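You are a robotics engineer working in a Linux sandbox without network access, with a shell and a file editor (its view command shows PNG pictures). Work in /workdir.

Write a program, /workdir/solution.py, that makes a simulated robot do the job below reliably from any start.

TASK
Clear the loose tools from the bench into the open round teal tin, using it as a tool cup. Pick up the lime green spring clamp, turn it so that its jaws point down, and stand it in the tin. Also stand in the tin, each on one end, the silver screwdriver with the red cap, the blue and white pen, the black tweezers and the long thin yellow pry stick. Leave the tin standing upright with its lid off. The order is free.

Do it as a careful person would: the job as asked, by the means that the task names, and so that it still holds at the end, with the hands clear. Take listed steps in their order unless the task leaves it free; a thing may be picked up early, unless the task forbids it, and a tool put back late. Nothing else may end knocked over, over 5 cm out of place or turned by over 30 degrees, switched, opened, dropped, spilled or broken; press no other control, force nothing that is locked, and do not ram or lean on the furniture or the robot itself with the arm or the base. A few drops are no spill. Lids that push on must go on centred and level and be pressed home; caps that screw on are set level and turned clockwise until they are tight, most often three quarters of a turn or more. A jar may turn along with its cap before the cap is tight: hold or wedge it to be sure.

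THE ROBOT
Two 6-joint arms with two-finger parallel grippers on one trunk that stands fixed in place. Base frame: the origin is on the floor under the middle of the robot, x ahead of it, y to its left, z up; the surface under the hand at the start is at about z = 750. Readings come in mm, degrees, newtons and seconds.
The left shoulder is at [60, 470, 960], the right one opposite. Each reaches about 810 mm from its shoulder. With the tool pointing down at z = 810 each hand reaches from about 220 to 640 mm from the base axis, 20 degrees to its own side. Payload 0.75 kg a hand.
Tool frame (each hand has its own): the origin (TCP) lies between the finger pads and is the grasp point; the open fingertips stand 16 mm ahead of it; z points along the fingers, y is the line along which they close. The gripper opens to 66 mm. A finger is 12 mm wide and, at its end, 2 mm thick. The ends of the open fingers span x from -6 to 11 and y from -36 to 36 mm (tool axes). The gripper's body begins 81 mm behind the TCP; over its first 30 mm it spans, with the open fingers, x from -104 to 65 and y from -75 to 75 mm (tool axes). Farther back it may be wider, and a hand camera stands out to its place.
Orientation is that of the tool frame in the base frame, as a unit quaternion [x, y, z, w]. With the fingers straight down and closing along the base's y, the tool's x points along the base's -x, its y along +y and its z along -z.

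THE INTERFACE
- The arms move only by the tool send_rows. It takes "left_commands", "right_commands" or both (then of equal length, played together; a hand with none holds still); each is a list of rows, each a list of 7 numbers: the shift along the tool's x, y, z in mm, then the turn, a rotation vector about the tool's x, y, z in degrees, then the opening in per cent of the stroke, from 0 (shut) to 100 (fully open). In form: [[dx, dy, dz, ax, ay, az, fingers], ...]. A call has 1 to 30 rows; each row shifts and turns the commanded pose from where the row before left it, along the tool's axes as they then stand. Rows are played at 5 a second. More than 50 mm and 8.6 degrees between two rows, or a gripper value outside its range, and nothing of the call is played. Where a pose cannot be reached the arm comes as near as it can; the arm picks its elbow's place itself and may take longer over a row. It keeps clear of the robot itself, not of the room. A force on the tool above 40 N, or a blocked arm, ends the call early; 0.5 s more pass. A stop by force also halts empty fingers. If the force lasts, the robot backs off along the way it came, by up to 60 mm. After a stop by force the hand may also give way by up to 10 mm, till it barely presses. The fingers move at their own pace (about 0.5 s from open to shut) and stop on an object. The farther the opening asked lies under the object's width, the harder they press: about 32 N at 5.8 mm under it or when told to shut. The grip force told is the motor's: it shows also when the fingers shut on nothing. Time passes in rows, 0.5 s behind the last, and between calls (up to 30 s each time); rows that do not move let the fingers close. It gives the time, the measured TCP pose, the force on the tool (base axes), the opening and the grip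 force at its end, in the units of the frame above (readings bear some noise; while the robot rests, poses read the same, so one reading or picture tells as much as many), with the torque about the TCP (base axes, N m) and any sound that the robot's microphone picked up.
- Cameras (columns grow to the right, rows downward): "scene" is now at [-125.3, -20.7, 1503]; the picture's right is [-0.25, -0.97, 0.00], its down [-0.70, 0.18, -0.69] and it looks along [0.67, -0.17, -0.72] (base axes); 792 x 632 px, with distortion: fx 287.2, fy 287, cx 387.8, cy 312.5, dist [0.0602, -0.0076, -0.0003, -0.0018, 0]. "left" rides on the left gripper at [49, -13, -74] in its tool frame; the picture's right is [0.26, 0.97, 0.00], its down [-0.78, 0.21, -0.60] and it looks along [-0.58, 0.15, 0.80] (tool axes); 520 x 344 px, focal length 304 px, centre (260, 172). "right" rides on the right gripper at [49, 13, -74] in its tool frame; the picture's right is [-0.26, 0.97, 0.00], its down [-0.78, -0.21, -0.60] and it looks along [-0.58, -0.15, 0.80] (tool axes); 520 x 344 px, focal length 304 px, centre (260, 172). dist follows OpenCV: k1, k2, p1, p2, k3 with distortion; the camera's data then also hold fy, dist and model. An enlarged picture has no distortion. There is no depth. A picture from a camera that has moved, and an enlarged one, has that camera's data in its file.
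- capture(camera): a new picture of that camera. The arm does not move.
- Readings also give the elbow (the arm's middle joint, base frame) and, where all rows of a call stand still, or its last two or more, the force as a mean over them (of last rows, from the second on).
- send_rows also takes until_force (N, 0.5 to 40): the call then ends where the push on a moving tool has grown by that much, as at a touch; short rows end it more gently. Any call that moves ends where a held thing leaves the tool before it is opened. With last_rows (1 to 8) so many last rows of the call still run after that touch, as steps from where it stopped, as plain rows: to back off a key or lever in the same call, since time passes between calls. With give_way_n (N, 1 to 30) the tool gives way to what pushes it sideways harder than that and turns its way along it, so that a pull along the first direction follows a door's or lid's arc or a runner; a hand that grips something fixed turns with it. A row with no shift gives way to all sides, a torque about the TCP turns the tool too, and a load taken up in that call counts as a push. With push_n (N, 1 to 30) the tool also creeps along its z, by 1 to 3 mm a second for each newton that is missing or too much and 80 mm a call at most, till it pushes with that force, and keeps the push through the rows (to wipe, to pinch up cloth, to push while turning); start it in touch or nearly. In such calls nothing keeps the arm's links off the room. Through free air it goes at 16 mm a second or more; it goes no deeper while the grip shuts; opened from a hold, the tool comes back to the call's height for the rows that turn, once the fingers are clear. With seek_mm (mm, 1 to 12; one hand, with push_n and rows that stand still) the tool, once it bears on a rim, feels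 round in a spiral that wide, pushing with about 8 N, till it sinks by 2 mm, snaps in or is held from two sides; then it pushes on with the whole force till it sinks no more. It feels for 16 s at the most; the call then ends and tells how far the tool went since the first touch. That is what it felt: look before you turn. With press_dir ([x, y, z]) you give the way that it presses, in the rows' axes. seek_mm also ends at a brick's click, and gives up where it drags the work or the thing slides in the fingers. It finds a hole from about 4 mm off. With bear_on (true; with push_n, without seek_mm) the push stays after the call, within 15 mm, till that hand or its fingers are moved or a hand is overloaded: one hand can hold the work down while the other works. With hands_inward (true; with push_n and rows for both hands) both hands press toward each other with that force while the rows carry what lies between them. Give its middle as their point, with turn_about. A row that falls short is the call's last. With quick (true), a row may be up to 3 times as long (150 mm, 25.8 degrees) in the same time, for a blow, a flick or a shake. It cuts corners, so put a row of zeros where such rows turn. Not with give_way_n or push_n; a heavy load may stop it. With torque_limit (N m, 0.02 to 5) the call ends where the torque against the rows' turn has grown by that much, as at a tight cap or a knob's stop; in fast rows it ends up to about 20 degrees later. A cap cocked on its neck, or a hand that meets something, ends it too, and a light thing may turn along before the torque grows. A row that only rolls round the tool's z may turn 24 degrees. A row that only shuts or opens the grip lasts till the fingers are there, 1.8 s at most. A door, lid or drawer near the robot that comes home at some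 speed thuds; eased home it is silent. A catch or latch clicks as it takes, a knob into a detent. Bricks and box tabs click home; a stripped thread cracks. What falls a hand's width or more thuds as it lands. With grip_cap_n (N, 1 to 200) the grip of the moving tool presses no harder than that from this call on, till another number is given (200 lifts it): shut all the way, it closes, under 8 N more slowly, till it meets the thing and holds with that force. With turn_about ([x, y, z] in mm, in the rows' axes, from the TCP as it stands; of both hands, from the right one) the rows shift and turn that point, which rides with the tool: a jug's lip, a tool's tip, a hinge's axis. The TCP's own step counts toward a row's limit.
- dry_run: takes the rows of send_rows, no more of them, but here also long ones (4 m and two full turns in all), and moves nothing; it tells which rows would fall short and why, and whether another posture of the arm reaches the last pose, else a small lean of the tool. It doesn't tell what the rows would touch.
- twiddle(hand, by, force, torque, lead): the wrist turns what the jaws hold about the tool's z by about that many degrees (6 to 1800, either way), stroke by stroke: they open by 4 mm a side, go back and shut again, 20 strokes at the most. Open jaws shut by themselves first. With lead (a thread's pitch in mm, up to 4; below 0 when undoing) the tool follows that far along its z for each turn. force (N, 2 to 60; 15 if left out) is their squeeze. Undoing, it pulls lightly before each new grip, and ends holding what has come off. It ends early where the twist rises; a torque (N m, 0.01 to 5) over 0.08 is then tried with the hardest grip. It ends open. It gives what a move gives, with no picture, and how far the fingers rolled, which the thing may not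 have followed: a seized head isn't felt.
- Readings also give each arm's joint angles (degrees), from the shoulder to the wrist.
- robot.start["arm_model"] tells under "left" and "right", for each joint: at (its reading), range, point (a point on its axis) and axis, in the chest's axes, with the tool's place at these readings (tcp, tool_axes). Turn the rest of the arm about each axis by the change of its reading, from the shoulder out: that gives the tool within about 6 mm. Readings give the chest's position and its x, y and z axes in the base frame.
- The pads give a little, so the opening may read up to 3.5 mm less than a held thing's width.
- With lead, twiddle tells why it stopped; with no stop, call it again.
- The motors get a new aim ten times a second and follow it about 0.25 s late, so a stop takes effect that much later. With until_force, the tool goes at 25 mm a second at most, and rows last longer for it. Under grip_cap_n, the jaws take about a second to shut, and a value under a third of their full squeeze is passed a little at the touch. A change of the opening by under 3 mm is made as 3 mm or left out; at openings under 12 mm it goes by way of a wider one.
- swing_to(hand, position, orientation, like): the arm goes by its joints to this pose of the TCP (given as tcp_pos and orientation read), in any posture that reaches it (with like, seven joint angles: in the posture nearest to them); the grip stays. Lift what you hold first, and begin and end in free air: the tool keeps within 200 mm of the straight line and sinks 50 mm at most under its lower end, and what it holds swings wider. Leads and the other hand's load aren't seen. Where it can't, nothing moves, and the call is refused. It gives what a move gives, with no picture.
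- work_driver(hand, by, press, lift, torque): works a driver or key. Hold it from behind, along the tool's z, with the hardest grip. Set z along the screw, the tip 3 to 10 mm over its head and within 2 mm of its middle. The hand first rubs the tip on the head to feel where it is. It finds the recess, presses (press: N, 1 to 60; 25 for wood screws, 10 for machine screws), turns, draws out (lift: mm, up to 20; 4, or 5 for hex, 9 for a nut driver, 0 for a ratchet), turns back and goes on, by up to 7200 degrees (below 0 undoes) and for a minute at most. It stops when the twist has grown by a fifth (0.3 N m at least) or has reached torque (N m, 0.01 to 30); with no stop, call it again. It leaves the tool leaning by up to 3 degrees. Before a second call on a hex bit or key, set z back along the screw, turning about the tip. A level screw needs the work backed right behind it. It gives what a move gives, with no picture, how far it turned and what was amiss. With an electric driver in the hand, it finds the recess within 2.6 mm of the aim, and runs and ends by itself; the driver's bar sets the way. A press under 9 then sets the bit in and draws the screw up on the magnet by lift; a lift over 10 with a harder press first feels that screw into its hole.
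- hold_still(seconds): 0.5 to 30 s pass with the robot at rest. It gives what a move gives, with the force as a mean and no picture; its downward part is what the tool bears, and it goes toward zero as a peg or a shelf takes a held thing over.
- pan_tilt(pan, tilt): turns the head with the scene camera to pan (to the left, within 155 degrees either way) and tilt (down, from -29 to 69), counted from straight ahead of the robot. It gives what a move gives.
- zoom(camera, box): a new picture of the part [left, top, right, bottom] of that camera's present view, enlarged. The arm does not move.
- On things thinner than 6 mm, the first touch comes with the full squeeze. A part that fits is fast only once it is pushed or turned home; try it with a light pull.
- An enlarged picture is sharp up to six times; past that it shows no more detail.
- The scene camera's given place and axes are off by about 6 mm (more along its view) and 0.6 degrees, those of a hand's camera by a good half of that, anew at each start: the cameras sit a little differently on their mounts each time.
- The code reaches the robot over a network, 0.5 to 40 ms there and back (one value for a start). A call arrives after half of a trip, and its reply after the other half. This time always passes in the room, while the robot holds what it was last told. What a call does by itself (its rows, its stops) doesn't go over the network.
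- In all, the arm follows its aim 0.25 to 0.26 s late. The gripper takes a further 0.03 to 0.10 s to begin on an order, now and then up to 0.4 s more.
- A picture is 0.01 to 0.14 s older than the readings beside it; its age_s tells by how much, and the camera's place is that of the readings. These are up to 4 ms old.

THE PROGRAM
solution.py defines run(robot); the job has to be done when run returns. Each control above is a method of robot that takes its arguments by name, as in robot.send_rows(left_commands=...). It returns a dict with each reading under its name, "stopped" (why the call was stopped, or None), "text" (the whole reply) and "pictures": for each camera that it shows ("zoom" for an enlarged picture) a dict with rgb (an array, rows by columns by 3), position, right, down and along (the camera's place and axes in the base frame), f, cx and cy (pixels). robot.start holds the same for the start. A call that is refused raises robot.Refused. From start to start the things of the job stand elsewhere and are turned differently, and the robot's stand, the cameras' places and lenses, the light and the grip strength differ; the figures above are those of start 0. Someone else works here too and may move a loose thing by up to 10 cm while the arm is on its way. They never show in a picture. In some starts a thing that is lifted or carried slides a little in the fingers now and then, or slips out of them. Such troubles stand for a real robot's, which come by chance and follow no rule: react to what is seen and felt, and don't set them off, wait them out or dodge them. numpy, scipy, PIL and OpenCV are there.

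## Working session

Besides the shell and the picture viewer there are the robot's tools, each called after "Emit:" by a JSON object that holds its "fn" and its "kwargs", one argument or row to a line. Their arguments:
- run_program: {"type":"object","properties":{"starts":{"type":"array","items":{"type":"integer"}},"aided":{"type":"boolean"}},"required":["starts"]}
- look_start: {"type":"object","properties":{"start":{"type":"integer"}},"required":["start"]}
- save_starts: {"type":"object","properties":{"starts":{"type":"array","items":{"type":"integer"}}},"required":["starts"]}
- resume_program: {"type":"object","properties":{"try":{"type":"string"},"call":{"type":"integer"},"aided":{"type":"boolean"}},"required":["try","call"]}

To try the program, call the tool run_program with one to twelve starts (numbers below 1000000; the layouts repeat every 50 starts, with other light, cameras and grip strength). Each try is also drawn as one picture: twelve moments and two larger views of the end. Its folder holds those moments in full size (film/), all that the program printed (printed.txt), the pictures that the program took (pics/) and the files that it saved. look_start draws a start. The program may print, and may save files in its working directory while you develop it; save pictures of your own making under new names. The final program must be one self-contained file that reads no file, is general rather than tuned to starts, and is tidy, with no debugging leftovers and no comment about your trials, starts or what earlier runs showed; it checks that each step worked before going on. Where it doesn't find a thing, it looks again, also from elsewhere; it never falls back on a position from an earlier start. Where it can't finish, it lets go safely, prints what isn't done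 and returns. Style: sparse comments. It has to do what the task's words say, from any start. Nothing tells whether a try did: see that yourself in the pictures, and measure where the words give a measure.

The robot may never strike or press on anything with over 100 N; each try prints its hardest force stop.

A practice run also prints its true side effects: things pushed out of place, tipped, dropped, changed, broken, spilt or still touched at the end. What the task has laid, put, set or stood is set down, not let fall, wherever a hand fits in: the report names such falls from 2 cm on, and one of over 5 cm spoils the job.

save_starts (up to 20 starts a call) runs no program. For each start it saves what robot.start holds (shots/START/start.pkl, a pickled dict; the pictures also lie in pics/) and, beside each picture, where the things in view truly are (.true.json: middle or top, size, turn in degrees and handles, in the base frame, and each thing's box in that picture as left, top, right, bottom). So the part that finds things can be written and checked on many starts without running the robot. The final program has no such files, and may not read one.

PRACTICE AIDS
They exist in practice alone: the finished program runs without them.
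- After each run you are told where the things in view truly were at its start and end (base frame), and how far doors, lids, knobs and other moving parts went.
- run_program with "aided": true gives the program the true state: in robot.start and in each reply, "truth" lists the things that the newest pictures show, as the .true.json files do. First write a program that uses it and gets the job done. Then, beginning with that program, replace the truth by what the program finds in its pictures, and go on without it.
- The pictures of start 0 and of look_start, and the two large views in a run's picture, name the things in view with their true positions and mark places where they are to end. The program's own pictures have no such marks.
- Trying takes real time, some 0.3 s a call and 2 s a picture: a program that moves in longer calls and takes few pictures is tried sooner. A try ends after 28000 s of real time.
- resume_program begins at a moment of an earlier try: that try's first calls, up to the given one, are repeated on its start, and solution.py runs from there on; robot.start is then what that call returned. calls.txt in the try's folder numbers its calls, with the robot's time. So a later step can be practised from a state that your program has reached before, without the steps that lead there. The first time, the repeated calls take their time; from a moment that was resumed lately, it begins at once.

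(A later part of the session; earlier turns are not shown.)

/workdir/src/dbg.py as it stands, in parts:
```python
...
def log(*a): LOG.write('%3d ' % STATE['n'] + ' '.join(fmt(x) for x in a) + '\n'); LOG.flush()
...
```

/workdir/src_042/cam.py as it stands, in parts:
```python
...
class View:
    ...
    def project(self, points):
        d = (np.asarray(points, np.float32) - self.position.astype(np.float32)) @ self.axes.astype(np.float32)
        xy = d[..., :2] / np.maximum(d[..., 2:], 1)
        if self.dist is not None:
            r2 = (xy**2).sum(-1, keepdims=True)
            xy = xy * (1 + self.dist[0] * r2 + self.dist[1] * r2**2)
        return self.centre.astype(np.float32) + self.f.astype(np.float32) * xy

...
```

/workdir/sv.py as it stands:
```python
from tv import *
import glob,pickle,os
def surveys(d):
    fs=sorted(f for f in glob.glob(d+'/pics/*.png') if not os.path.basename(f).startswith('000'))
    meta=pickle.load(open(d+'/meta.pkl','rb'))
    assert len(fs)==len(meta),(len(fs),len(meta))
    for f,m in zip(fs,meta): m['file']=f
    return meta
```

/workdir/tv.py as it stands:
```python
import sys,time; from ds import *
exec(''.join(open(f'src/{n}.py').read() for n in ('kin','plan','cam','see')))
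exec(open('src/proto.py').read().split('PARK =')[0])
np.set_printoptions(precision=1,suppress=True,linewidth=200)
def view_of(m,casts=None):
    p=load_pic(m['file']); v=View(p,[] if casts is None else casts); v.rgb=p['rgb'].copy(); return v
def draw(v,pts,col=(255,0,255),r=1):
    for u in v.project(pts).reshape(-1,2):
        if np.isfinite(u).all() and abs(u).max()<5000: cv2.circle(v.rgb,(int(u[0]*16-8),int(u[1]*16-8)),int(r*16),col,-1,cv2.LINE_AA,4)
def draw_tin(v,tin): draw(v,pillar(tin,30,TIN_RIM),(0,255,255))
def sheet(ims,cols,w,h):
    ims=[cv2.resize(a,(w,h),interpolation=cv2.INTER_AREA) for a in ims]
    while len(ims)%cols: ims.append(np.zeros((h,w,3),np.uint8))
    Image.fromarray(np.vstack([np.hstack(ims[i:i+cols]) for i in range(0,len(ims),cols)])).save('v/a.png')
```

```bash
cd /workdir && python ev.py runs/045_* && awk '/PICK clamp/{p=1} /PICK (tw|sc|pe|st)/{p=0} p||/SURVEY|RELAY/' runs/045_start93/log.txt | sed -E 's/SURVEY (t=[0-9]+).* tin \[/SURVEY \1 tin [/' | cut -c1-190 | head -90
```

```text
045_start252 relay claR relay claR claR z8 tweL z5 relay scrL scrL z4 penR z6 stiL <391:scr 0.05> z7 <432:scr 0.03> t=556
045_start259 relay claR relay claR claL z8 relay tweL tweL z-1 <250:twe 0.07> scrL <297:twe 0.07> z-0 relay penR penL z-1 stiL z2 t=669
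045_start263 relay claR relay claR claR z9 relay tweL tweL z4 relay scrL scrL z9 penL z-0 stiL z6 t=588
045_start270 relay claR <20:tight right 139.56 3.00 3.00> claL z7 relay tweL <157:tight left 113.50 -3.00 -3.00> tweL z-2 relay scrL scrL z6 penR z-2 stiL z-2 t=667
045_start277704 relay claR claL z7 tweL z-2 relay scrL scrL z-3 penR z4 stiL <425:notin 36> z2 t=572
045_start85 relay claR claL z6 tweL z-1 scrL z2 penR z-2 stiL z-4 t=490
045_start88 claR claR z9 tweL z6 scrL <201:notin 11> z7 penR <<266:STOP (right hand): the force on the tool passed its limit>> <276:held 0.25> z3 stiL z8 t=469
045_start90 relay claR relay claR claR z9 relay tweL tweR z5 relay scrR scrR z3 penR <373:held 0.28> z4 relay stiL stiR z4 t=663
045_start93 relay claL relay claL claL <54:near 0.14> <<73:it is not in the fingers>> claL <82:near 0.17> <85:near 0.16> <<98:it is not in the fingers>> claL <107:near 0.14> <110:near 0.18> <<126:it is not in the fingers>> tweL z4 scrL z7 penL z6 stiL z5 <411:scr 0.07> relay claL <421:near 0.10> <<421:the hand is not over it>> relay claL relay claL <472:near 0.19> <475:near 0.12> <478:near 0.05> <<478:the hand is not over it>> relay claL relay claL <<528:it is out of reach that way>> t=688
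045_start97 relay claR relay claL claL z9 tweL <<191:it is not in the fingers>> tweL z-2 <272:twe 0.05> relay scrR scrL z-2 relay penR penL z-3 <545:twe 0.04> stiL <595:align 0.48> z-4 t=823
  6 SURVEY t=8 tin [537.1 159.8 750.0] cla[391.9 67.7 57.8] pen[329.0 -86.4 -52.5] twe[337.3 177.5 29.9] scr[337.8 73.4 -81.9] sti[407.2 173.8 89.1]
  6 RELAY to [440.0 55.0] 30.00
  6 PICK clamp left [-1.0 43.0 0.0 0.0 0.0 0.0] aside 0 fix [0.0 0.0]
  8   near 0.80 [6.1 17.7] 3.69
 12 SURVEY t=25 tin [541.9 174.9 750.0] cla[396.8 83.0 58.3] pen[333.8 -71.5 -52.5] twe[342.0 192.5 30.1] scr[342.6 88.3 -81.9] sti[411.7 188.8 89.1]
 12 RELAY to [440.0 80.0] 30.00
 12 PICK clamp left [-1.0 43.0 0.0 0.0 0.0 0.0] aside 0 fix [4.8 14.9]
 14   near 0.74 [1.4 1.6] 2.43
 17   near 0.79 [1.7 -0.3] 0.23
 26   felt True [3.9 -0.9 -15.1] astray [2.1 -0.5] force [8.5 -7.5 9.1]
 28 TEXT left_mean force: [6.25, -5.52, 7.55]
 28 TEXT right_mean force: [3.29, -0.23, -0.3]
 31   felt True [0.2 0.0 0.1] astray [0.7 0.3] force [0.2 0.1 13.7]
 34   lifted 9.00 grip z -1.20
 34   lay [446.1 83.5 766.0]
 42   felt True [-0.7 0.2 -12.2] astray [0.4 1.1] force [-14.0 15.8 8.9]
 49 SURVEY t=70 tin [542.5 175.6 750.0] cla[433.2 80.3 34.3] pen[334.3 -70.5 -52.7] twe[342.9 193.6 30.3] scr[343.1 89.0 -81.9] sti[412.2 189.8 89.1]
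 49 PICK clamp left [1.0 70.0 22.3 0.0 0.0 0.2] aside 0 fix [5.3 15.7]
 51   near 0.40 [-10.2 -6.6] -1.06
 54   near 0.14 [0.9 -0.5] 0.90
 64   felt True [2.1 -0.5 -14.4] astray [0.5 0.8] force [-5.8 5.4 9.9]
 70   felt True [0.4 -1.0 -0.1] astray [0.6 0.3] force [-15.9 24.0 17.4]
 73 SETBACK it is not in the fingers
 77 SURVEY t=105 tin [539.1 173.8 750.0] cla[430.9 78.6 34.3] pen[330.8 -72.5 -52.2] twe[339.6 191.7 30.2] scr[339.8 87.4 -81.9] sti[409.0 187.8 89.2]
 77 PICK clamp left [1.0 70.0 27.7 0.0 0.0 0.5] aside 0 fix [2.0 13.9]
 79   near 0.44 [-7.4 -4.3] 0.22
 82   near 0.17 [0.8 -1.6] 0.38
 85   near 0.16 [0.5 0.6] 0.05
 90   felt True [1.2 -3.0 -11.6] astray [-0.7 0.0] force [-11.4 16.8 8.9]
 95   felt True [-0.1 0.1 -0.3] astray [1.2 0.5] force [-5.5 6.6 10.0]
 98 SETBACK it is not in the fingers
102 SURVEY t=137 tin [537.3 172.7 750.0] cla[428.2 77.6 34.3] pen[329.1 -73.5 -52.6] twe[337.8 190.7 30.2] scr[337.9 86.2 -81.9] sti[407.1 186.8 89.0]
102 PICK clamp left [1.0 70.0 27.7 0.0 0.0 1.3] aside 0 fix [0.2 12.8]
104   near 0.37 [-5.1 -4.2] -0.68
107   near 0.14 [3.6 0.2] -0.04
110   near 0.18 [2.2 0.9] -0.02
117   felt True [2.1 -0.5 -11.3] astray [0.3 -0.2] force [-12.9 19.6 9.5]
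123   felt True [0.5 -0.5 -0.5] astray [1.7 -1.1] force [-2.9 4.1 12.1]
126 SETBACK it is not in the fingers
130 SURVEY t=172 tin [536.3 172.0 750.0] cla[427.9 76.8 34.3] pen[328.3 -74.3 -52.6] twe[336.6 189.9 30.2] scr[336.9 85.5 -81.9] sti[406.2 186.1 89.1]
204 SURVEY t=259 tin [535.3 172.3 750.0] cla[428.3 77.3 34.3] pen[328.7 -73.8 -52.7] scr[337.4 86.0 -81.9] sti[406.6 186.4 88.9]
276 SURVEY t=347 tin [536.1 172.2 750.0] cla[428.7 77.4 34.4] pen[328.8 -73.5 -52.5] sti[407.2 186.6 89.2]
347 SURVEY t=437 tin [536.9 172.4 750.0] cla[430.3 77.5 34.3] sti[408.3 186.6 89.1]
416 SURVEY t=519 tin [538.2 173.2 750.0] cla[431.7 78.3 34.3]
416 RELAY to [440.0 80.0] 0.00
416 PICK clamp left [1.0 69.0 24.0 0.0 0.0 3.6] aside -13 fix [2.7 13.6]
418   near 0.40 [-11.9 -6.4] -0.05
421   near 0.10 [0.7 -0.8] 0.02
421 SETBACK the hand is not over it
426 SURVEY t=542 tin [537.0 172.6 750.0] cla[430.5 77.7 34.3]
426 RELAY to [440.0 80.0] 15.00
426 PICK clamp left [-1.0 43.0 0.0 0.0 0.0 2.1] aside 0 fix [1.6 13.0]
428   near 0.50 [0.4 11.6] -12.67
431   near 0.49 [1.4 -1.1] -1.00
440   felt True [3.2 -2.8 -16.1] astray [1.4 -0.5] force [0.7 1.4 10.1]
448   felt True [0.1 0.2 0.1] astray [0.6 -2.9] force [9.5 -10.3 14.5]
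451   lifted 9.00 grip z -1.00
451   lay [446.8 81.8 766.0]
460   felt True [-0.8 0.6 -11.5] astray [-0.6 -0.2] force [-9.0 10.7 9.6]
467 SURVEY t=592 tin [537.1 173.5 750.0] cla[430.8 77.3 -177.0]
467 RELAY to [440.0 80.0] 0.00
467 PICK clamp left [1.0 69.0 0.0 0.0 0.0 3.3] aside -13 fix [1.7 13.9]
469   near 0.28 [14.5 8.2] -1.77
472   near 0.19 [7.8 0.7] -0.29
475   near 0.12 [9.2 2.2] -1.47
478   near 0.05 [7.9 1.3] -0.53
478 SETBACK the hand is not over it
483 SURVEY t=617 tin [538.3 174.1 750.0] cla[432.8 77.8 -177.5]
483 RELAY to [400.0 80.0] -90.00
483 PICK clamp left [-1.0 43.0 12.0 0.0 0.0 3.5] aside 0 fix [2.9 14.5]
485   near 0.47 [9.3 0.5] 6.78
488   near 0.52 [-2.0 -2.8] 0.19
491   near 0.49 [-0.3 1.0] -0.09
502   felt True [2.1 4.1 -16.1] astray [0.7 0.7] force [3.1 -2.9 8.9]
507   felt True [0.2 -0.8 -0.1] astray [0.4 -0.3] force [-2.4 2.5 13.1]
510   lifted 9.00 grip z -3.38
510   lay [400.0 69.7 766.4]
519   felt True [2.3 -0.1 -11.1] astray [1.1 -0.1] force [-15.5 19.0 11.0]
526 SURVEY t=670 tin [539.0 174.1 750.0] cla[394.4 85.6 95.6]
526 RELAY to [400.0 80.0] 45.00
526 PICK clamp left [1.0 69.0 12.0 -4.0 0.0 5.0] aside -13 fix [3.6 14.4]
528   near 0.46 [9.3 -19.3] -3.16
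528 SETBACK it is out of reach that way
532 SURVEY t=688 tin [539.3 172.7 750.0] cla[394.7 84.4 95.4]
532 END t=688
```

```bash
cd /workdir && cat > t45.py <<'EOF'
"""Pictures of a dev try at given call numbers, with the lying fits drawn in."""
from sv import *
d=sys.argv[1]; ns=[int(a) for a in sys.argv[2:]]; M=surveys(d); ims=[]
for m in M:
    if m['n'] in ns:
        v=view_of(m); a=v.rgb.copy()
        s=640/max(a.shape[:2]); a=cv2.resize(a,None,fx=s,fy=s,interpolation=cv2.INTER_CUBIC)
        for f in m.get('fits',[]):
            if f['tag']=='near':
                t=f['tool']; L=t['spec']['length']
                for k,p in enumerate(v.project(t['middle']+np.array([[-.5],[0],[.5]])*L*t['axis'])): cv2.circle(a,tuple((p*s).astype(int).tolist()),4+2*(k==2),(255,0,0),2)
        cv2.putText(a,str(m['n']),(5,25),0,0.8,(255,255,0),2)
        b=np.zeros((430,640,3),np.uint8); b[:min(430,a.shape[0]),:a.shape[1]]=a[:430]; ims.append(b)
sheet(ims,min(3,len(ims)),640,430)
EOF
python t45.py runs/045_start93 14 17 51 54 79 85 428 431 469
```

```text
(no output)
```

View /workdir/v/a.png

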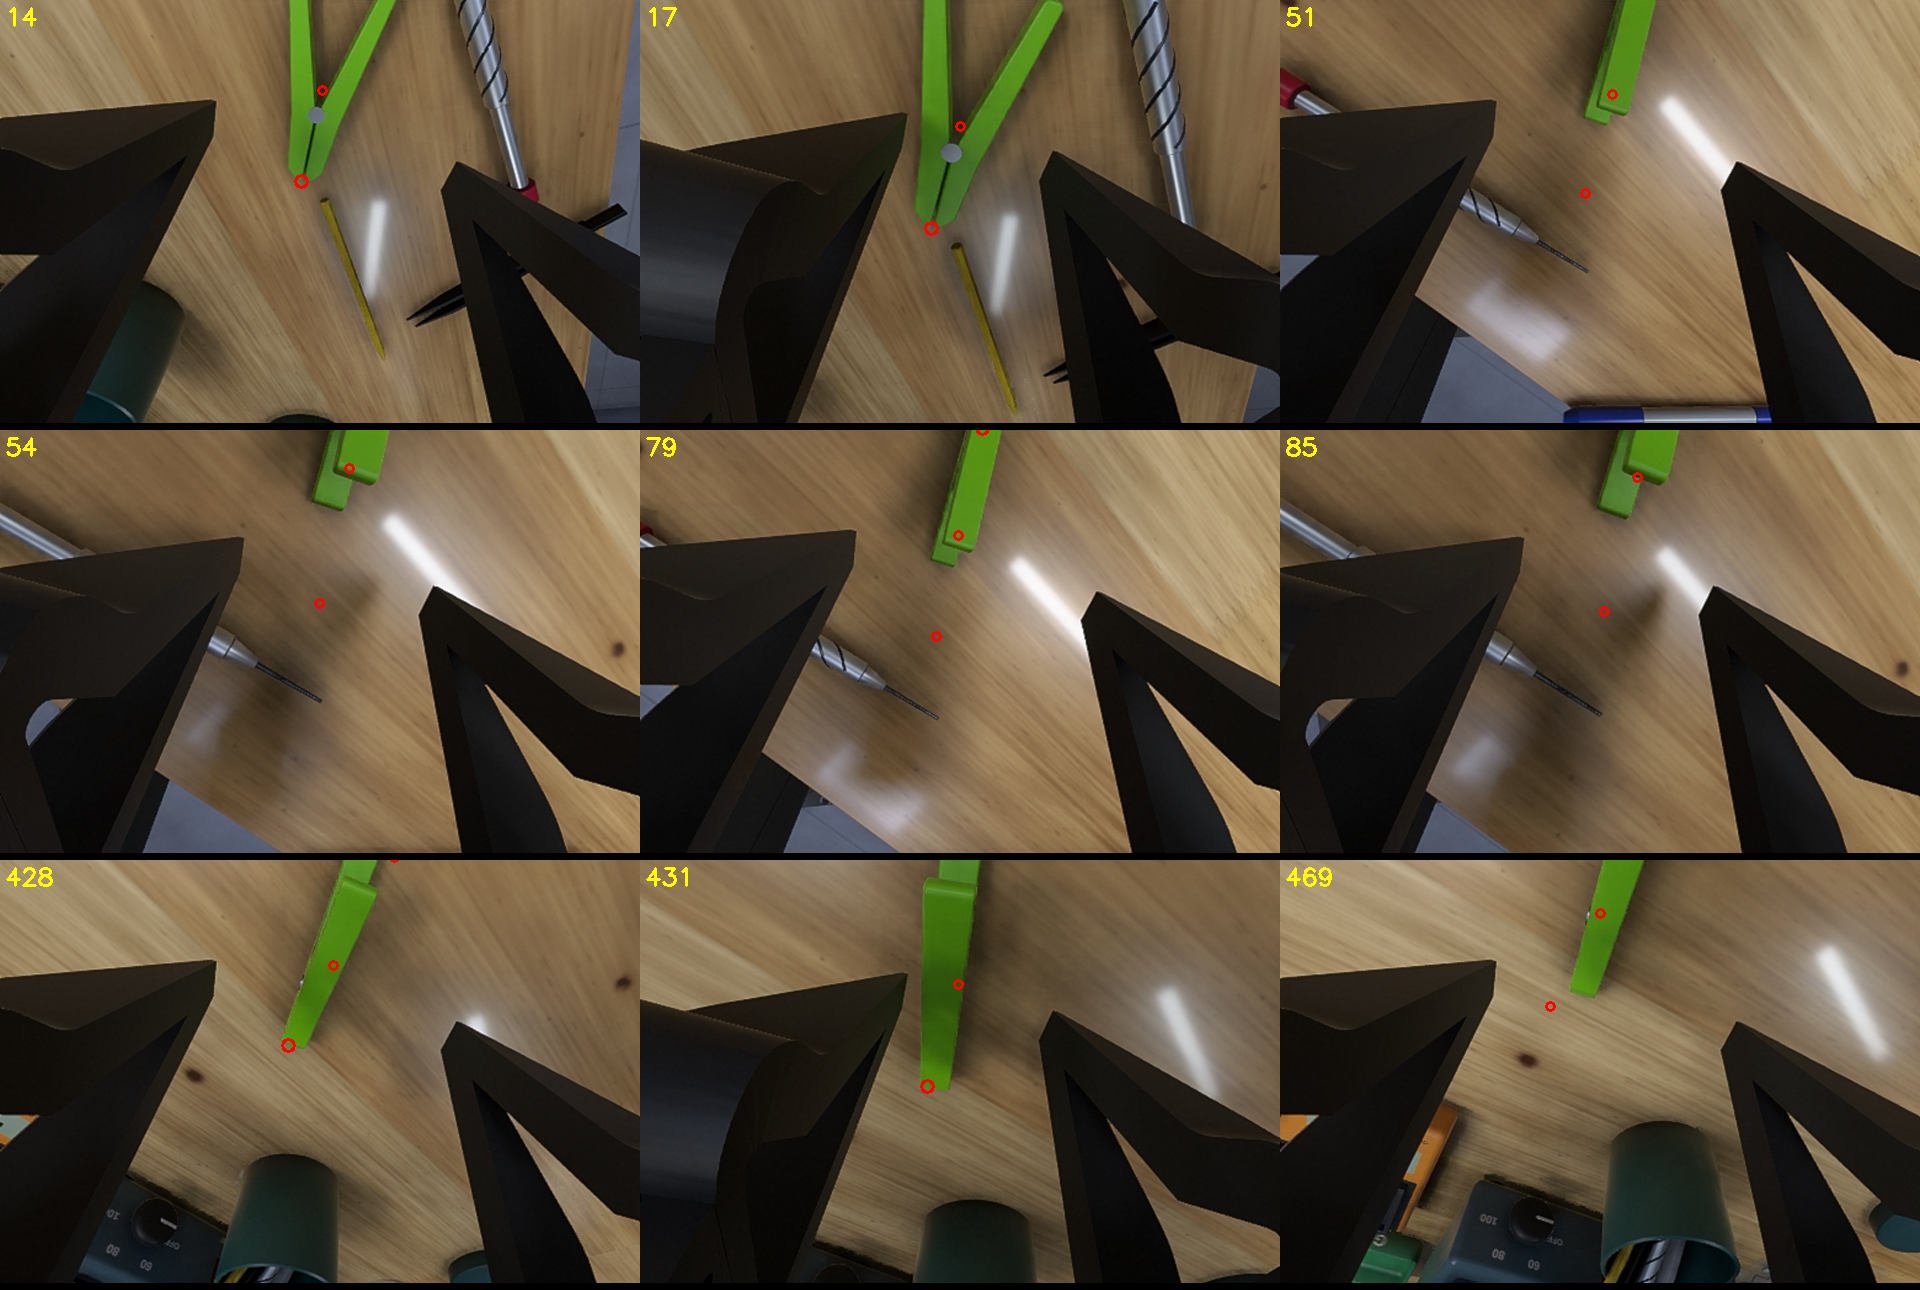

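```bash
cd /workdir && python - <<'EOF'
import glob,collections,re
R=collections.defaultdict(list)
for f in sorted(glob.glob('runs/0[2-4]*/log.txt')):
    if f[5:8]<'025': continue
    cur=None
    for l in open(f):
        w=l.split()
        if len(w)>2 and w[1]=='PICK':
            v=re.search(r'\[(.*?)\]',l).group(1).split()
            cur=(w[2],float(v[0]),float(v[1]),w[w.index('aside')+1] if 'aside' in w else '?'),(v[2],v[3],v[4])
        if len(w)>2 and w[1]=='lifted' and cur[0][0]=='clamp': R[cur[0]].append((float(w[2]),f.split('/')[1],cur[1],w[-1]))
for k,v in sorted(R.items()):
    print(k,len(v),' '.join('%.1f'%a[0] for a in sorted(v)))
    if k[2] in (34,43):
        for a in sorted(v)[:6]: print('     ',a)
EOF
awk '$1>=17 && $1<=36' runs/045_start93/trace.txt | cut -c1-125
```

```text
('clamp', -1.0, 8.0, '-13') 2 4.3 6.3
('clamp', -1.0, 8.0, '13') 6 4.9 5.1 5.3 5.4 5.4 6.0
('clamp', -1.0, 43.0, '0') 25 9.0 9.0 9.0 19.4 19.8 20.1 20.2 20.2 20.2 20.6 20.8 20.9 21.1 21.2 21.2 21.2 21.3 21.3 21.4 21.4 21.4 21.4 21.6 21.6 22.4
      (9.0, '045_start93', ('0.0', '0.0', '0.0'), '-1.00')
      (9.0, '045_start93', ('0.0', '0.0', '0.0'), '-1.20')
      (9.0, '045_start93', ('12.0', '0.0', '0.0'), '-3.38')
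      (19.4, '036_start124', ('0.0', '0.0', '0.0'), '-0.40')
      (19.8, '031_start105', ('12.0', '0.0', '0.0'), '-2.18')
      (20.1, '044_start12', ('24.0', '0.0', '0.0'), '0.16')
('clamp', -1.0, 45.0, '?') 2 20.5 21.3
('clamp', 1.0, 32.0, '?') 3 17.7 20.0 20.7
('clamp', 1.0, 34.0, '0') 24 19.2 19.8 20.0 20.2 20.2 20.3 20.4 20.5 20.6 20.6 20.6 20.7 20.9 21.1 21.1 21.2 21.2 21.3 21.4 21.6 22.2 22.3 22.3 22.6
      (19.2, '036_start122', ('-12.0', '-4.0', '0.0'), '-1.91')
      (19.8, '044_start23', ('-12.0', '0.0', '0.0'), '2.08')
      (20.0, '045_start85', ('0.0', '4.0', '0.0'), '0.10')
      (20.2, '029_start33', ('12.0', '0.0', '0.0'), '0.32')
      (20.2, '037_start133', ('12.0', '0.0', '0.0'), '0.12')
      (20.3, '038_start156', ('0.0', '0.0', '0.0'), '-0.40')
('clamp', 1.0, 69.0, '-13') 4 4.7 5.1 5.3 5.5
('clamp', 1.0, 69.0, '13') 7 5.6 6.2 6.6 6.9 7.0 7.1 7.2
('clamp', 1.0, 70.0, '0') 80 11.3 11.5 11.6 11.8 11.8 11.8 11.8 11.9 11.9 11.9 12.0 12.0 12.0 12.0 12.0 12.0 12.1 12.1 12.1 12.2 12.2 12.2 12.2 12.2 12.2 12.2 12.2 12.4 12.4 12.4 12.4 12.4 12.5 12.5 12.5 12.5 12.6 12.6 12.6 12.6 12.6 12.6 12.6 12.7 12.8 12.8 12.8 12.8 12.8 12.9 12.9 12.9 12.9 12.9 13.0 13.0 13.0 13.0 13.0 13.2 13.3 13.3 13.3 13.4 13.5 13.6 13.6 13.6 13.7 13.7 13.7 13.7 13.8 13.8 13.9 14.0 14.5 14.6 15.2 15.6
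('clamp', 1.0, 70.0, '?') 6 11.7 12.4 12.5 12.7 13.3 14.6
 18 l line<feel      p [401.1 91.4 779.1] cmd-p [-1.6 1.2 -3.3] F [2.0 -2.2 4.2] w 40.0/40 g 0 q [ 48  44  77   0  59 109]
 19 l feel<pick      p [400.5 92.0 776.0] cmd-p [0.0 0.2 -2.2] F [-1.5 1.1 3.8] w 40.0/40 g 0 q [ 48  44  77   0  59 109]
 20 l feel<pick      p [400.5 92.7 772.5] cmd-p [1.3 -1.2 -0.7] F [-12.4 13.6 4.6] w 40.0/40 g 0 q [ 48  45  77   0  59 109]
 21 l feel<pick      p [403.0 91.4 772.2] cmd-p [0.0 -0.9 -2.4] F [-11.6 13.3 4.7] w 40.0/40 g 0 q [ 48  45  76   0  59 109]
 22 l feel<pick      p [404.3 90.8 771.7] cmd-p [-1.1 -0.7 -3.9] F [-11.6 13.9 5.2] w 40.0/40 g 0 q [ 48  45  76   0  59 109]
 23 l feel<pick      p [405.3 90.5 770.8] cmd-p [-2.6 -0.6 -5.0] F [-11.1 11.7 6.5] w 40.2/40 g 1 q [ 48  46  76   0  59 109]
 24 l feel<pick      p [405.0 90.8 767.7] cmd-p [-3.2 -0.9 -3.9] F [-1.2 1.4 4.3] w 40.0/40 g 0 q [ 48  46  76   0  58 109]
 25 l feel<pick      p [405.4 90.2 766.4] cmd-p [-4.4 -0.4 -4.6] F [3.3 -3.2 4.7] w 40.0/40 g 0 q [ 48  46  76   0  58 109]
 26 l feel<pick      p [405.4 90.0 765.7] cmd-p [-5.3 -0.1 -5.9] F [8.5 -7.5 9.1] w 40.0/40 g 1 q [ 48  46  76   0  58 109]
 27 l grip<pick      p [405.4 90.0 765.7] cmd-p [-5.3 -0.1 -2.9] F [11.4 -9.8 7.8] w 40.0/40 g 0 q [ 48  46  76   0  58 109]
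 28 l grip<pick      p [403.8 90.8 764.9] cmd-p [-3.7 -0.9 -2.1] F [5.1 -4.8 7.2] w 26.6/26 g 2 q [ 48  46  76   0  58 109]
 29 l line<feel      p [403.7 90.9 765.0] cmd-p [-3.6 -0.9 -4.3] F [2.4 -2.0 8.0] w 26.4/26 g 1 q [ 48  46  76   0  58 109]
 30 l feel<pick      p [403.8 90.8 765.0] cmd-p [-3.9 -1.0 -6.3] F [-1.8 3.3 10.4] w 26.4/26 g 1 q [ 48  46  76   0  58 109]
 31 l feel<pick      p [404.0 90.8 765.0] cmd-p [-4.4 -1.2 -8.3] F [0.2 0.1 13.7] w 26.8/26 g 2 q [ 48  46  76   0  58 109]
 32 l grip<pick      p [403.8 90.8 765.0] cmd-p [-4.2 -1.2 -2.9] F [0.2 0.9 6.8] w 26.8/26 g 2 q [ 48  46  76   0  58 109]
 33 l grip<pick      p [403.0 90.4 764.8] cmd-p [-3.4 -0.8 -2.7] F [2.5 -1.4 4.8] w 9.0/0 g 22 q [ 48  46  76   0  58 109]
 34 l line<pick      p [402.2 92.1 812.1] cmd-p [4.9 -5.2 20.9] F [-0.9 1.3 -8.5] w 9.0/0 g 22 q [ 48  41  76   0  64 109]
 35 l travel<lay     p [445.9 85.8 807.1] cmd-p [0.9 -0.4 -0.7] F [-16.3 16.2 1.0] w 9.0/0 g 22 q [45 49 61  0 70 75]
 36 l line<lay       p [447.2 84.4 778.2] cmd-p [-2.7 0.5 -5.2] F [1.4 -2.2 2.6] w 9.0/0 g 22 q [45 52 62  0 66 74]
```

```bash
cd /workdir && awk '/PICK tweezers/{p=1} /PICK (scr)/{p=0} p' runs/045_start97/log.txt | grep -v SURVEY | cut -c1-150 | head -16; echo; grep -E "PICK|align|felt|DOWN|way" runs/045_start85/log.txt | grep -E "PICK|align|DOWN" | cut -c1-110; echo; awk '$1>=255 && $1<=272' runs/045_start88/trace.txt | cut -c1-125; awk '$1>=245 && $1<=277' runs/045_start88/log.txt | cut -c1-120
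```

```text
170 PICK tweezers left [1.0 92.0 19.0 0.0 0.0 0.2] aside 0 fix [2.6 1.7]
172   near 0.42 [5.5 7.3] -2.69
175   near 0.40 [-6.3 3.8] 0.72
178   near 0.32 [-2.7 2.3] -0.03
183   felt True [1.2 1.1 -10.5] astray [0.4 0.4] force [-23.6 6.1 9.0]
188   felt True [0.5 -0.2 -0.5] astray [1.2 0.1] force [-14.2 4.6 11.1]
191 SETBACK it is not in the fingers
195 PICK tweezers left [1.0 92.0 26.0 0.0 -12.0 3.1] aside 0 fix [4.2 3.8]
197   near 0.48 [4.5 2.9] -2.22
200   near 0.45 [-7.4 3.6] -0.71
203   near 0.37 [-1.7 1.1] -0.17
209   felt True [0.6 2.1 -12.2] astray [-0.2 0.4] force [-20.8 6.3 11.1]
217   felt True [2.9 -0.3 -0.6] astray [3.2 0.1] force [-1.7 4.0 17.1]
220   lifted 2.90 grip z -0.52
225   align 0.71 tin 0.80 [603.3 161.2] [3.5 4.0 -4.2] [-7.1 -14.5 9.8]
225     in clamp 0.96 [5.0 0.3 2.6] lean 5@-2

  6 PICK clamp right [1.0 34.0 0.0 4.0 0.0 0.4] aside 0 fix [0.0 0.0]
 38 PICK clamp left [1.0 70.0 22.3 0.0 0.0 0.2] aside 0 fix [-2.1 -6.2]
 69   align 0.90 tin 0.87 [481.4 66.3] [-2.4 -0.3 3.8] [-0.8 -2.9 4.3]
100   DOWN [0.7 -2.7 6.0]
107   align 0.77 tin 0.74 [480.8 64.8] [-3.3 -1.4 5.8] [0.1 0.5 5.6]
112 PICK tweezers left [-1.0 86.0 19.0 0.0 0.0 0.6] aside 0 fix [-1.0 -9.8]
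137   align 0.76 tin 0.75 [482.0 61.2] [-3.7 -0.8 4.2] [-0.2 -0.9 6.2]
175   DOWN [-6.8 12.7 -1.4]
181   align 0.70 tin 0.70 [482.3 61.3] [-3.6 -2.1 5.7] [-0.4 -1.9 5.8]
186 PICK screwdriver left [1.0 121.0 12.0 0.0 0.0 0.3] aside 0 fix [-2.6 -12.5]
212   align 0.72 tin 0.71 [481.0 58.6] [-3.5 -1.3 5.0] [-0.8 -4.1 6.1]
247   DOWN [-14.7 10.7 1.8]
253   align 0.65 tin 0.62 [480.6 58.5] [-3.6 -2.8 6.7] [-0.8 -4.2 4.4]
258 PICK pen right [1.0 116.0 19.0 0.0 0.0 0.5] aside 0 fix [-2.4 -13.4]
285   align 0.74 tin 0.63 [480.5 57.4] [2.4 0.9 -0.6] [-3.5 12.9 7.5]
321   DOWN [6.5 18.5 -1.7]
331 PICK stick left [-1.0 108.0 12.0 0.0 12.0 3.3] aside 0 fix [-0.5 -14.7]
358   align 0.60 tin 0.64 [502.1 69.2] [-3.5 1.0 1.4] [-1.4 -7.0 10.1]
395   DOWN [-18.9 -8.9 -3.6]
401   align 0.60 tin 0.63 [501.9 68.9] [-3.3 1.0 1.6] [-1.2 -5.7 8.9]

256 r line<pick      p [475.8 -162.6 780.9] cmd-p [0.2 9.1 23.8] F [19.3 15.4 -6.8] w 31.7/32 g 0 q [ 38  55  55  -5  82 -20]
257 r line<pick      p [479.5 -163.0 780.6] cmd-p [2.9 8.3 21.6] F [8.0 7.7 -4.9] w 31.7/32 g 0 q [ 38  55  55  -5  82 -19]
259 r line<feel      p [477.4 -166.6 767.8] cmd-p [-3.4 3.7 -0.4] F [4.6 4.7 4.5] w 31.7/32 g 0 q [ 38  57  56  -5  81 -19]
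260 r feel<pick      p [477.2 -167.1 766.1] cmd-p [-1.7 7.5 -0.7] F [-22.7 -17.5 10.7] w 31.2/32 g 0 q [ 38  57  55  -5  82 -
261 r feel<pick      p [479.8 -165.6 766.3] cmd-p [-2.8 9.6 -2.9] F [-23.2 -19.1 11.7] w 31.2/32 g 0 q [ 38  58  53  -5  83 -
262 r grip<pick      p [480.7 -164.9 766.2] cmd-p [-3.7 8.9 0.2] F [-17.9 -15.6 8.0] w 31.5/32 g 0 q [ 38  58  53  -5  83 -19
263 r grip<pick      p [481.3 -165.3 765.4] cmd-p [-4.3 9.3 1.0] F [-19.4 -16.9 7.8] w 18.7/18 g 0 q [ 38  58  52  -5  83 -19
264 r line<feel      p [481.7 -165.5 765.4] cmd-p [-4.1 6.0 -5.3] F [-18.7 -14.3 13.4] w 18.0/18 g 0 q [ 38  59  52  -5  83 -
265 r feel<pick      p [481.9 -165.3 765.6] cmd-p [-4.8 8.6 -7.5] F [-24.6 -21.2 16.7] w 17.8/18 g 0 q [ 38  59  52  -6  84 -
266 r feel<pick      p [481.7 -165.1 765.5] cmd-p [-5.2 11.2 -9.4] F [15.8 11.5 2.6] w 18.0/18 g 0 q [ 38  59  51  -6  84 -18
267 r grip<pick      p [481.5 -165.0 765.6] cmd-p [0.2 -0.1 2.9] F [3.0 3.1 -1.9] w 18.3/18 g 0 q [ 38  59  51  -6  84 -18]
268 r grip<pick      p [481.6 -165.2 765.7] cmd-p [0.1 0.1 2.8] F [5.5 4.0 -0.4] w 7.5/0 g 25 q [ 38  59  51  -6  84 -18]
269 r line<pick      p [482.0 -164.6 818.3] cmd-p [3.8 2.7 17.7] F [-1.1 -0.1 -7.5] w 7.5/0 g 25 q [ 38  54  50  -6  90 -18]
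270 r travel<stand   p [488.1 -51.5 1016.0] cmd-p [-0.8 1.5 -11.8] F [2.1 2.6 4.6] w 7.5/0 g 25 q [  33   23   96  103   37 -
272 l travel<watch   p [457.4 152.2 938.1] cmd-p [1.0 -4.2 -0.5] F [-13.9 8.0 -0.3] w 65.8/66 g 0 q [ 31  25  82  22  64 -56]
245   align 0.73 tin 0.71 [501.1 31.5] [5.5 0.7 -4.2] [-0.1 -0.3 6.6]
245     in clamp 0.94 [5.5 5.3 3.0] lean 11@94
245     in tweezers 0.38 [-21.9 0.8 1.0] lean 33@-4
245     in screwdriver 0.47 [-22.1 -9.7 3.9] lean 33@-5
250 SURVEY t=298 tin 0.71, tin 0.56, tin 0.71, tin 0.56, lid 0.40, lid 0.96, cla -0.07, twe 0.21, scr -1.00, pen 0.82, s
250 PICK pen right [-1.0 114.0 12.0 0.0 0.0 1.0] aside 0 fix [12.2 -11.6]
252   near 0.38 [8.3 -15.4] 4.73
255   near 0.39 [-1.6 2.9] 0.76
258   near 0.39 [0.3 -0.6] -0.49
261   felt True [0.3 -2.6 -14.3] astray [-0.8 -6.4] force [-23.2 -19.1 11.7]
266 TEXT stops so far: 1, the hardest at 40 N
266 TEXT stopped in row 1 (right hand): the force on the tool passed its limit at 40 N (the readings are from after the 
266 STOP stopped in row 1 (right hand): the force on the tool passed its limit at 40 N (the readings are from after the 
266   felt True [0.4 0.2 0.1] astray [1.1 -5.9] force [15.8 11.5 2.6]
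269   lifted 7.50 grip z -0.68
273   align 0.69 tin 0.71 [499.1 31.2] [-0.3 -1.4 1.6] [-1.8 5.5 6.0]
273     in clamp 0.90 [4.2 6.1 4.9] lean 7@104
273     in tweezers 0.29 [-23.7 -3.9 2.5] lean 37@4
273     in screwdriver 0.43 [-21.7 -10.5 2.2] lean 35@-4
273   way [-15.0 10.0] lean 10@-90 az 61 gap 36
276   held 0.25 [23.6 -24.1 13.7] 5.3 deg tin 0.70
276   way [-15.0 10.0] lean 10@-90 az 68 gap 28
```

```bash
cd /workdir && awk '$1>=283 && $1<=331' runs/045_start85/log.txt | cut -c1-130; awk '$1>=286 && $1<=328' runs/045_start85/trace.txt | cut -c1-112 | awk 'NR<4 || NR%3==0 || NR>28'; python - <<'EOF'
from sv import *
M=surveys('runs/045_start85'); ims=[]
for m in M:
    if 284<=m['n']<=327 or 356<=m['n']<=358:
        a=cv2.imread(m['file'])[...,::-1].copy(); s=480/a.shape[1]; a=cv2.resize(a,None,fx=s,fy=s,interpolation=cv2.INTER_AREA)
        b=np.zeros((384,480,3),np.uint8); b[:a.shape[0]]=a[:384]; cv2.putText(b,str(m['n']),(5,25),0,0.8,(255,255,0),2); ims.append(b)
sheet(ims,4,480,384)
EOF
```

```text
285   align 0.74 tin 0.63 [480.5 57.4] [2.4 0.9 -0.6] [-3.5 12.9 7.5]
285     in clamp 0.79 [-9.3 1.4 -1.9] lean 22@-46
285     in tweezers 0.25 [-21.8 10.1 3.4] lean 36@0
285     in screwdriver 0.13 [-10.2 0.2 6.4] lean 21@79
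285   way [5.0 15.0] lean 15@-45 az 72 gap 19
288   held 0.34 [-10.2 13.0 -1.6] 2.2 deg tin 0.69
288   way [5.0 15.0] lean 15@-45 az 72 gap 26
292   held 0.51 [-0.3 3.7 0.4] 1.2 deg tin 0.67
293   online 0.53
321   felt True [-12.8 18.2 -81.3] astray [1.9 3.2] force [-2.0 -1.8 7.6]
321   DOWN [6.5 18.5 -1.7]
331 SURVEY t=397 tin 0.67, tin 0.65, tin 0.67, tin 0.65, lid 0.38, lid 0.97, cla -0.13, twe 0.22, scr 0.03, pen 0.16, sti 0.00, cl
331 PICK stick left [-1.0 108.0 12.0 0.0 12.0 3.3] aside 0 fix [-0.5 -14.7]
286 r line<hold_at   p [532.2 10.5 1022.7] cmd-p [1.5 2.8 -1.0] F [-14.9 -12.5 0.8] w 9.2/0 g 33 q [ 36  36  74 
289 r line<hold_at   p [545.0 0.8 1024.5] cmd-p [2.0 1.0 -2.0] F [-18.0 -11.8 0.5] w 9.2/0 g 33 q [ 34  37  71  
290 r line<hold_at   p [532.8 14.0 955.3] cmd-p [-1.6 0.7 -9.3] F [4.0 1.8 5.0] w 9.2/0 g 33 q [  36   42   75  
295 r feel<lower_in  p [530.8 12.4 945.3] cmd-p [-1.5 0.4 -9.2] F [2.1 0.1 4.5] w 9.2/0 g 34 q [  36   42   77  
298 r feel<lower_in  p [528.9 15.0 934.1] cmd-p [-0.8 1.0 -6.7] F [-4.1 -3.9 4.1] w 9.2/0 g 33 q [  36   44   77
301 r feel<lower_in  p [528.3 16.6 925.6] cmd-p [-1.0 1.2 -6.9] F [-5.6 -5.4 4.8] w 9.2/0 g 33 q [  36   44   77
304 r feel<lower_in  p [527.8 18.5 917.5] cmd-p [-2.2 0.5 -7.5] F [-3.3 -1.4 5.7] w 9.2/0 g 33 q [  37   45   77
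307 r feel<lower_in  p [525.4 19.3 910.4] cmd-p [-3.3 0.1 -9.1] F [4.1 2.8 4.8] w 9.2/0 g 33 q [  37   46   77  
310 r feel<lower_in  p [522.8 21.1 900.5] cmd-p [-2.7 -0.3 -7.9] F [2.1 2.2 4.9] w 9.2/0 g 34 q [  37   47   77 
313 r feel<lower_in  p [521.1 22.3 891.7] cmd-p [-1.9 0.3 -7.8] F [-2.6 -1.1 5.9] w 9.2/0 g 33 q [  37   48   78
316 r feel<lower_in  p [519.8 24.4 877.5] cmd-p [-0.4 1.8 -2.3] F [-14.3 -13.2 6.7] w 9.2/0 g 33 q [  38   50   
318 r feel<lower_in  p [519.1 27.0 872.4] cmd-p [-0.6 1.8 -3.0] F [-13.0 -12.7 6.9] w 9.2/0 g 32 q [  38   50   
319 r feel<lower_in  p [519.3 27.9 871.2] cmd-p [-1.4 1.7 -4.7] F [-13.0 -12.8 6.9] w 9.2/0 g 33 q [  38   51   
320 r feel<lower_in  p [519.7 28.2 870.9] cmd-p [-2.7 1.6 -7.3] F [-13.4 -12.0 9.2] w 9.2/0 g 33 q [  38   51   
321 r feel<lower_in  p [519.6 29.2 870.8] cmd-p [-3.5 0.5 -10.1] F [-2.0 -1.8 7.6] w 9.2/0 g 33 q [  38   51   7
322 r grip<stand     p [519.4 29.1 870.7] cmd-p [-3.3 0.6 0.0] F [3.5 1.1 -1.1] w 9.2/0 g 33 q [  38   51   76  
323 r grip<stand     p [517.3 29.2 867.7] cmd-p [-1.2 0.5 3.0] F [4.0 2.4 -1.3] w 27.2/27 g 0 q [  38   51   76 
324 r line<stand     p [508.7 2.4 900.0] cmd-p [0.4 -1.6 18.1] F [14.5 12.7 -8.7] w 27.2/27 g 0 q [  36   43   8
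325 r line<stand     p [497.1 -39.8 941.4] cmd-p [-1.7 -1.3 15.0] F [13.3 10.2 -6.3] w 27.2/27 g 0 q [  33   34 
327 r travel<park    p [301.1 -486.6 1002.9] cmd-p [-2.6 -1.3 2.3] F [11.1 -0.3 2.9] w 66.0/66 g 0 q [ -5 -28 12
328 l travel<park    p [301.4 485.0 1002.7] cmd-p [-2.9 3.0 2.5] F [12.9 -0.2 2.6] w 65.6/66 g 0 q [ -4 -28 128 
```

View /workdir/v/a.png

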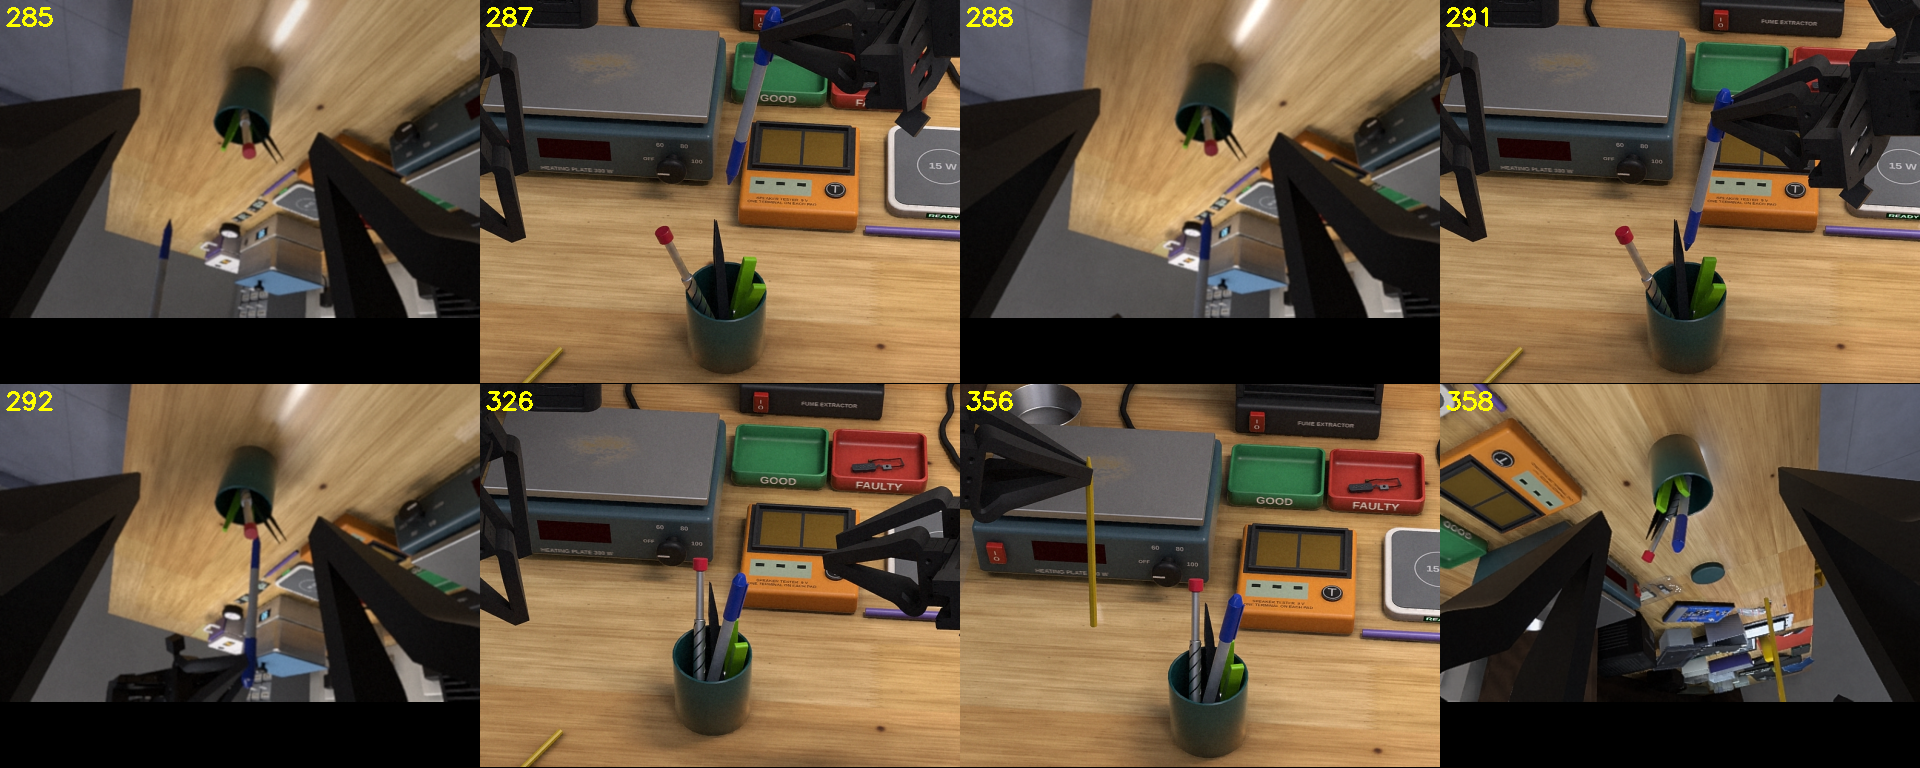

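```bash
cd /workdir && cat tv.py | head -60; grep -n "Lying(" src/*.py | grep -v _old | cut -c1-140; cat runs/045_start93/pics/$(ls runs/045_start93/pics | grep left.json | sed -n 3p) | tr -d ' \n' | cut -c1-600
```

```text
import sys,time; from ds import *
exec(''.join(open(f'src/{n}.py').read() for n in ('kin','plan','cam','see')))
exec(open('src/proto.py').read().split('PARK =')[0])
np.set_printoptions(precision=1,suppress=True,linewidth=200)
def view_of(m,casts=None):
    p=load_pic(m['file']); v=View(p,[] if casts is None else casts); v.rgb=p['rgb'].copy(); return v
def draw(v,pts,col=(255,0,255),r=1):
    for u in v.project(pts).reshape(-1,2):
        if np.isfinite(u).all() and abs(u).max()<5000: cv2.circle(v.rgb,(int(u[0]*16-8),int(u[1]*16-8)),int(r*16),col,-1,cv2.LINE_AA,4)
def draw_tin(v,tin): draw(v,pillar(tin,30,TIN_RIM),(0,255,255))
def sheet(ims,cols,w,h):
    ims=[cv2.resize(a,(w,h),interpolation=cv2.INTER_AREA) for a in ims]
    while len(ims)%cols: ims.append(np.zeros((h,w,3),np.uint8))
    Image.fromarray(np.vstack([np.hstack(ims[i:i+cols]) for i in range(0,len(ims),cols)])).save('v/a.png')
src/inject.py:14:            fake = Lying(tool.name, tool.middle + rng.uniform(20, 90) * heading(rng.uniform(0, 360)), heading(bearing(tool.
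src/plan.py:309:    spots = Lying(tool.name, tool.middle, tool.axis)
src/plan.py:337:            best = (total[i], grasp, Lying(tool.name, spots.middle[i], spots.axis[i]))
src/proto.py:26:            out[n] = Lying(n, c, a)
src/see.py:161:    return Lying(tool.name, found, heading(found[2])), value
src/see.py:182:    tools = [lying_near([view], Lying(name, found, end * heading(found[2])), 5, 2, True) for end in (1, -1)]
{"position":[385.8,41.3,883.8],"right":[-0.957,0.2901,0.0003],"down":[0.2309,0.7614,0.6058],"along":[0.1755,0.5797,-0.7957],"f":304.2,"cx":260.0,"cy":172.0,"age_s":0.032}
```

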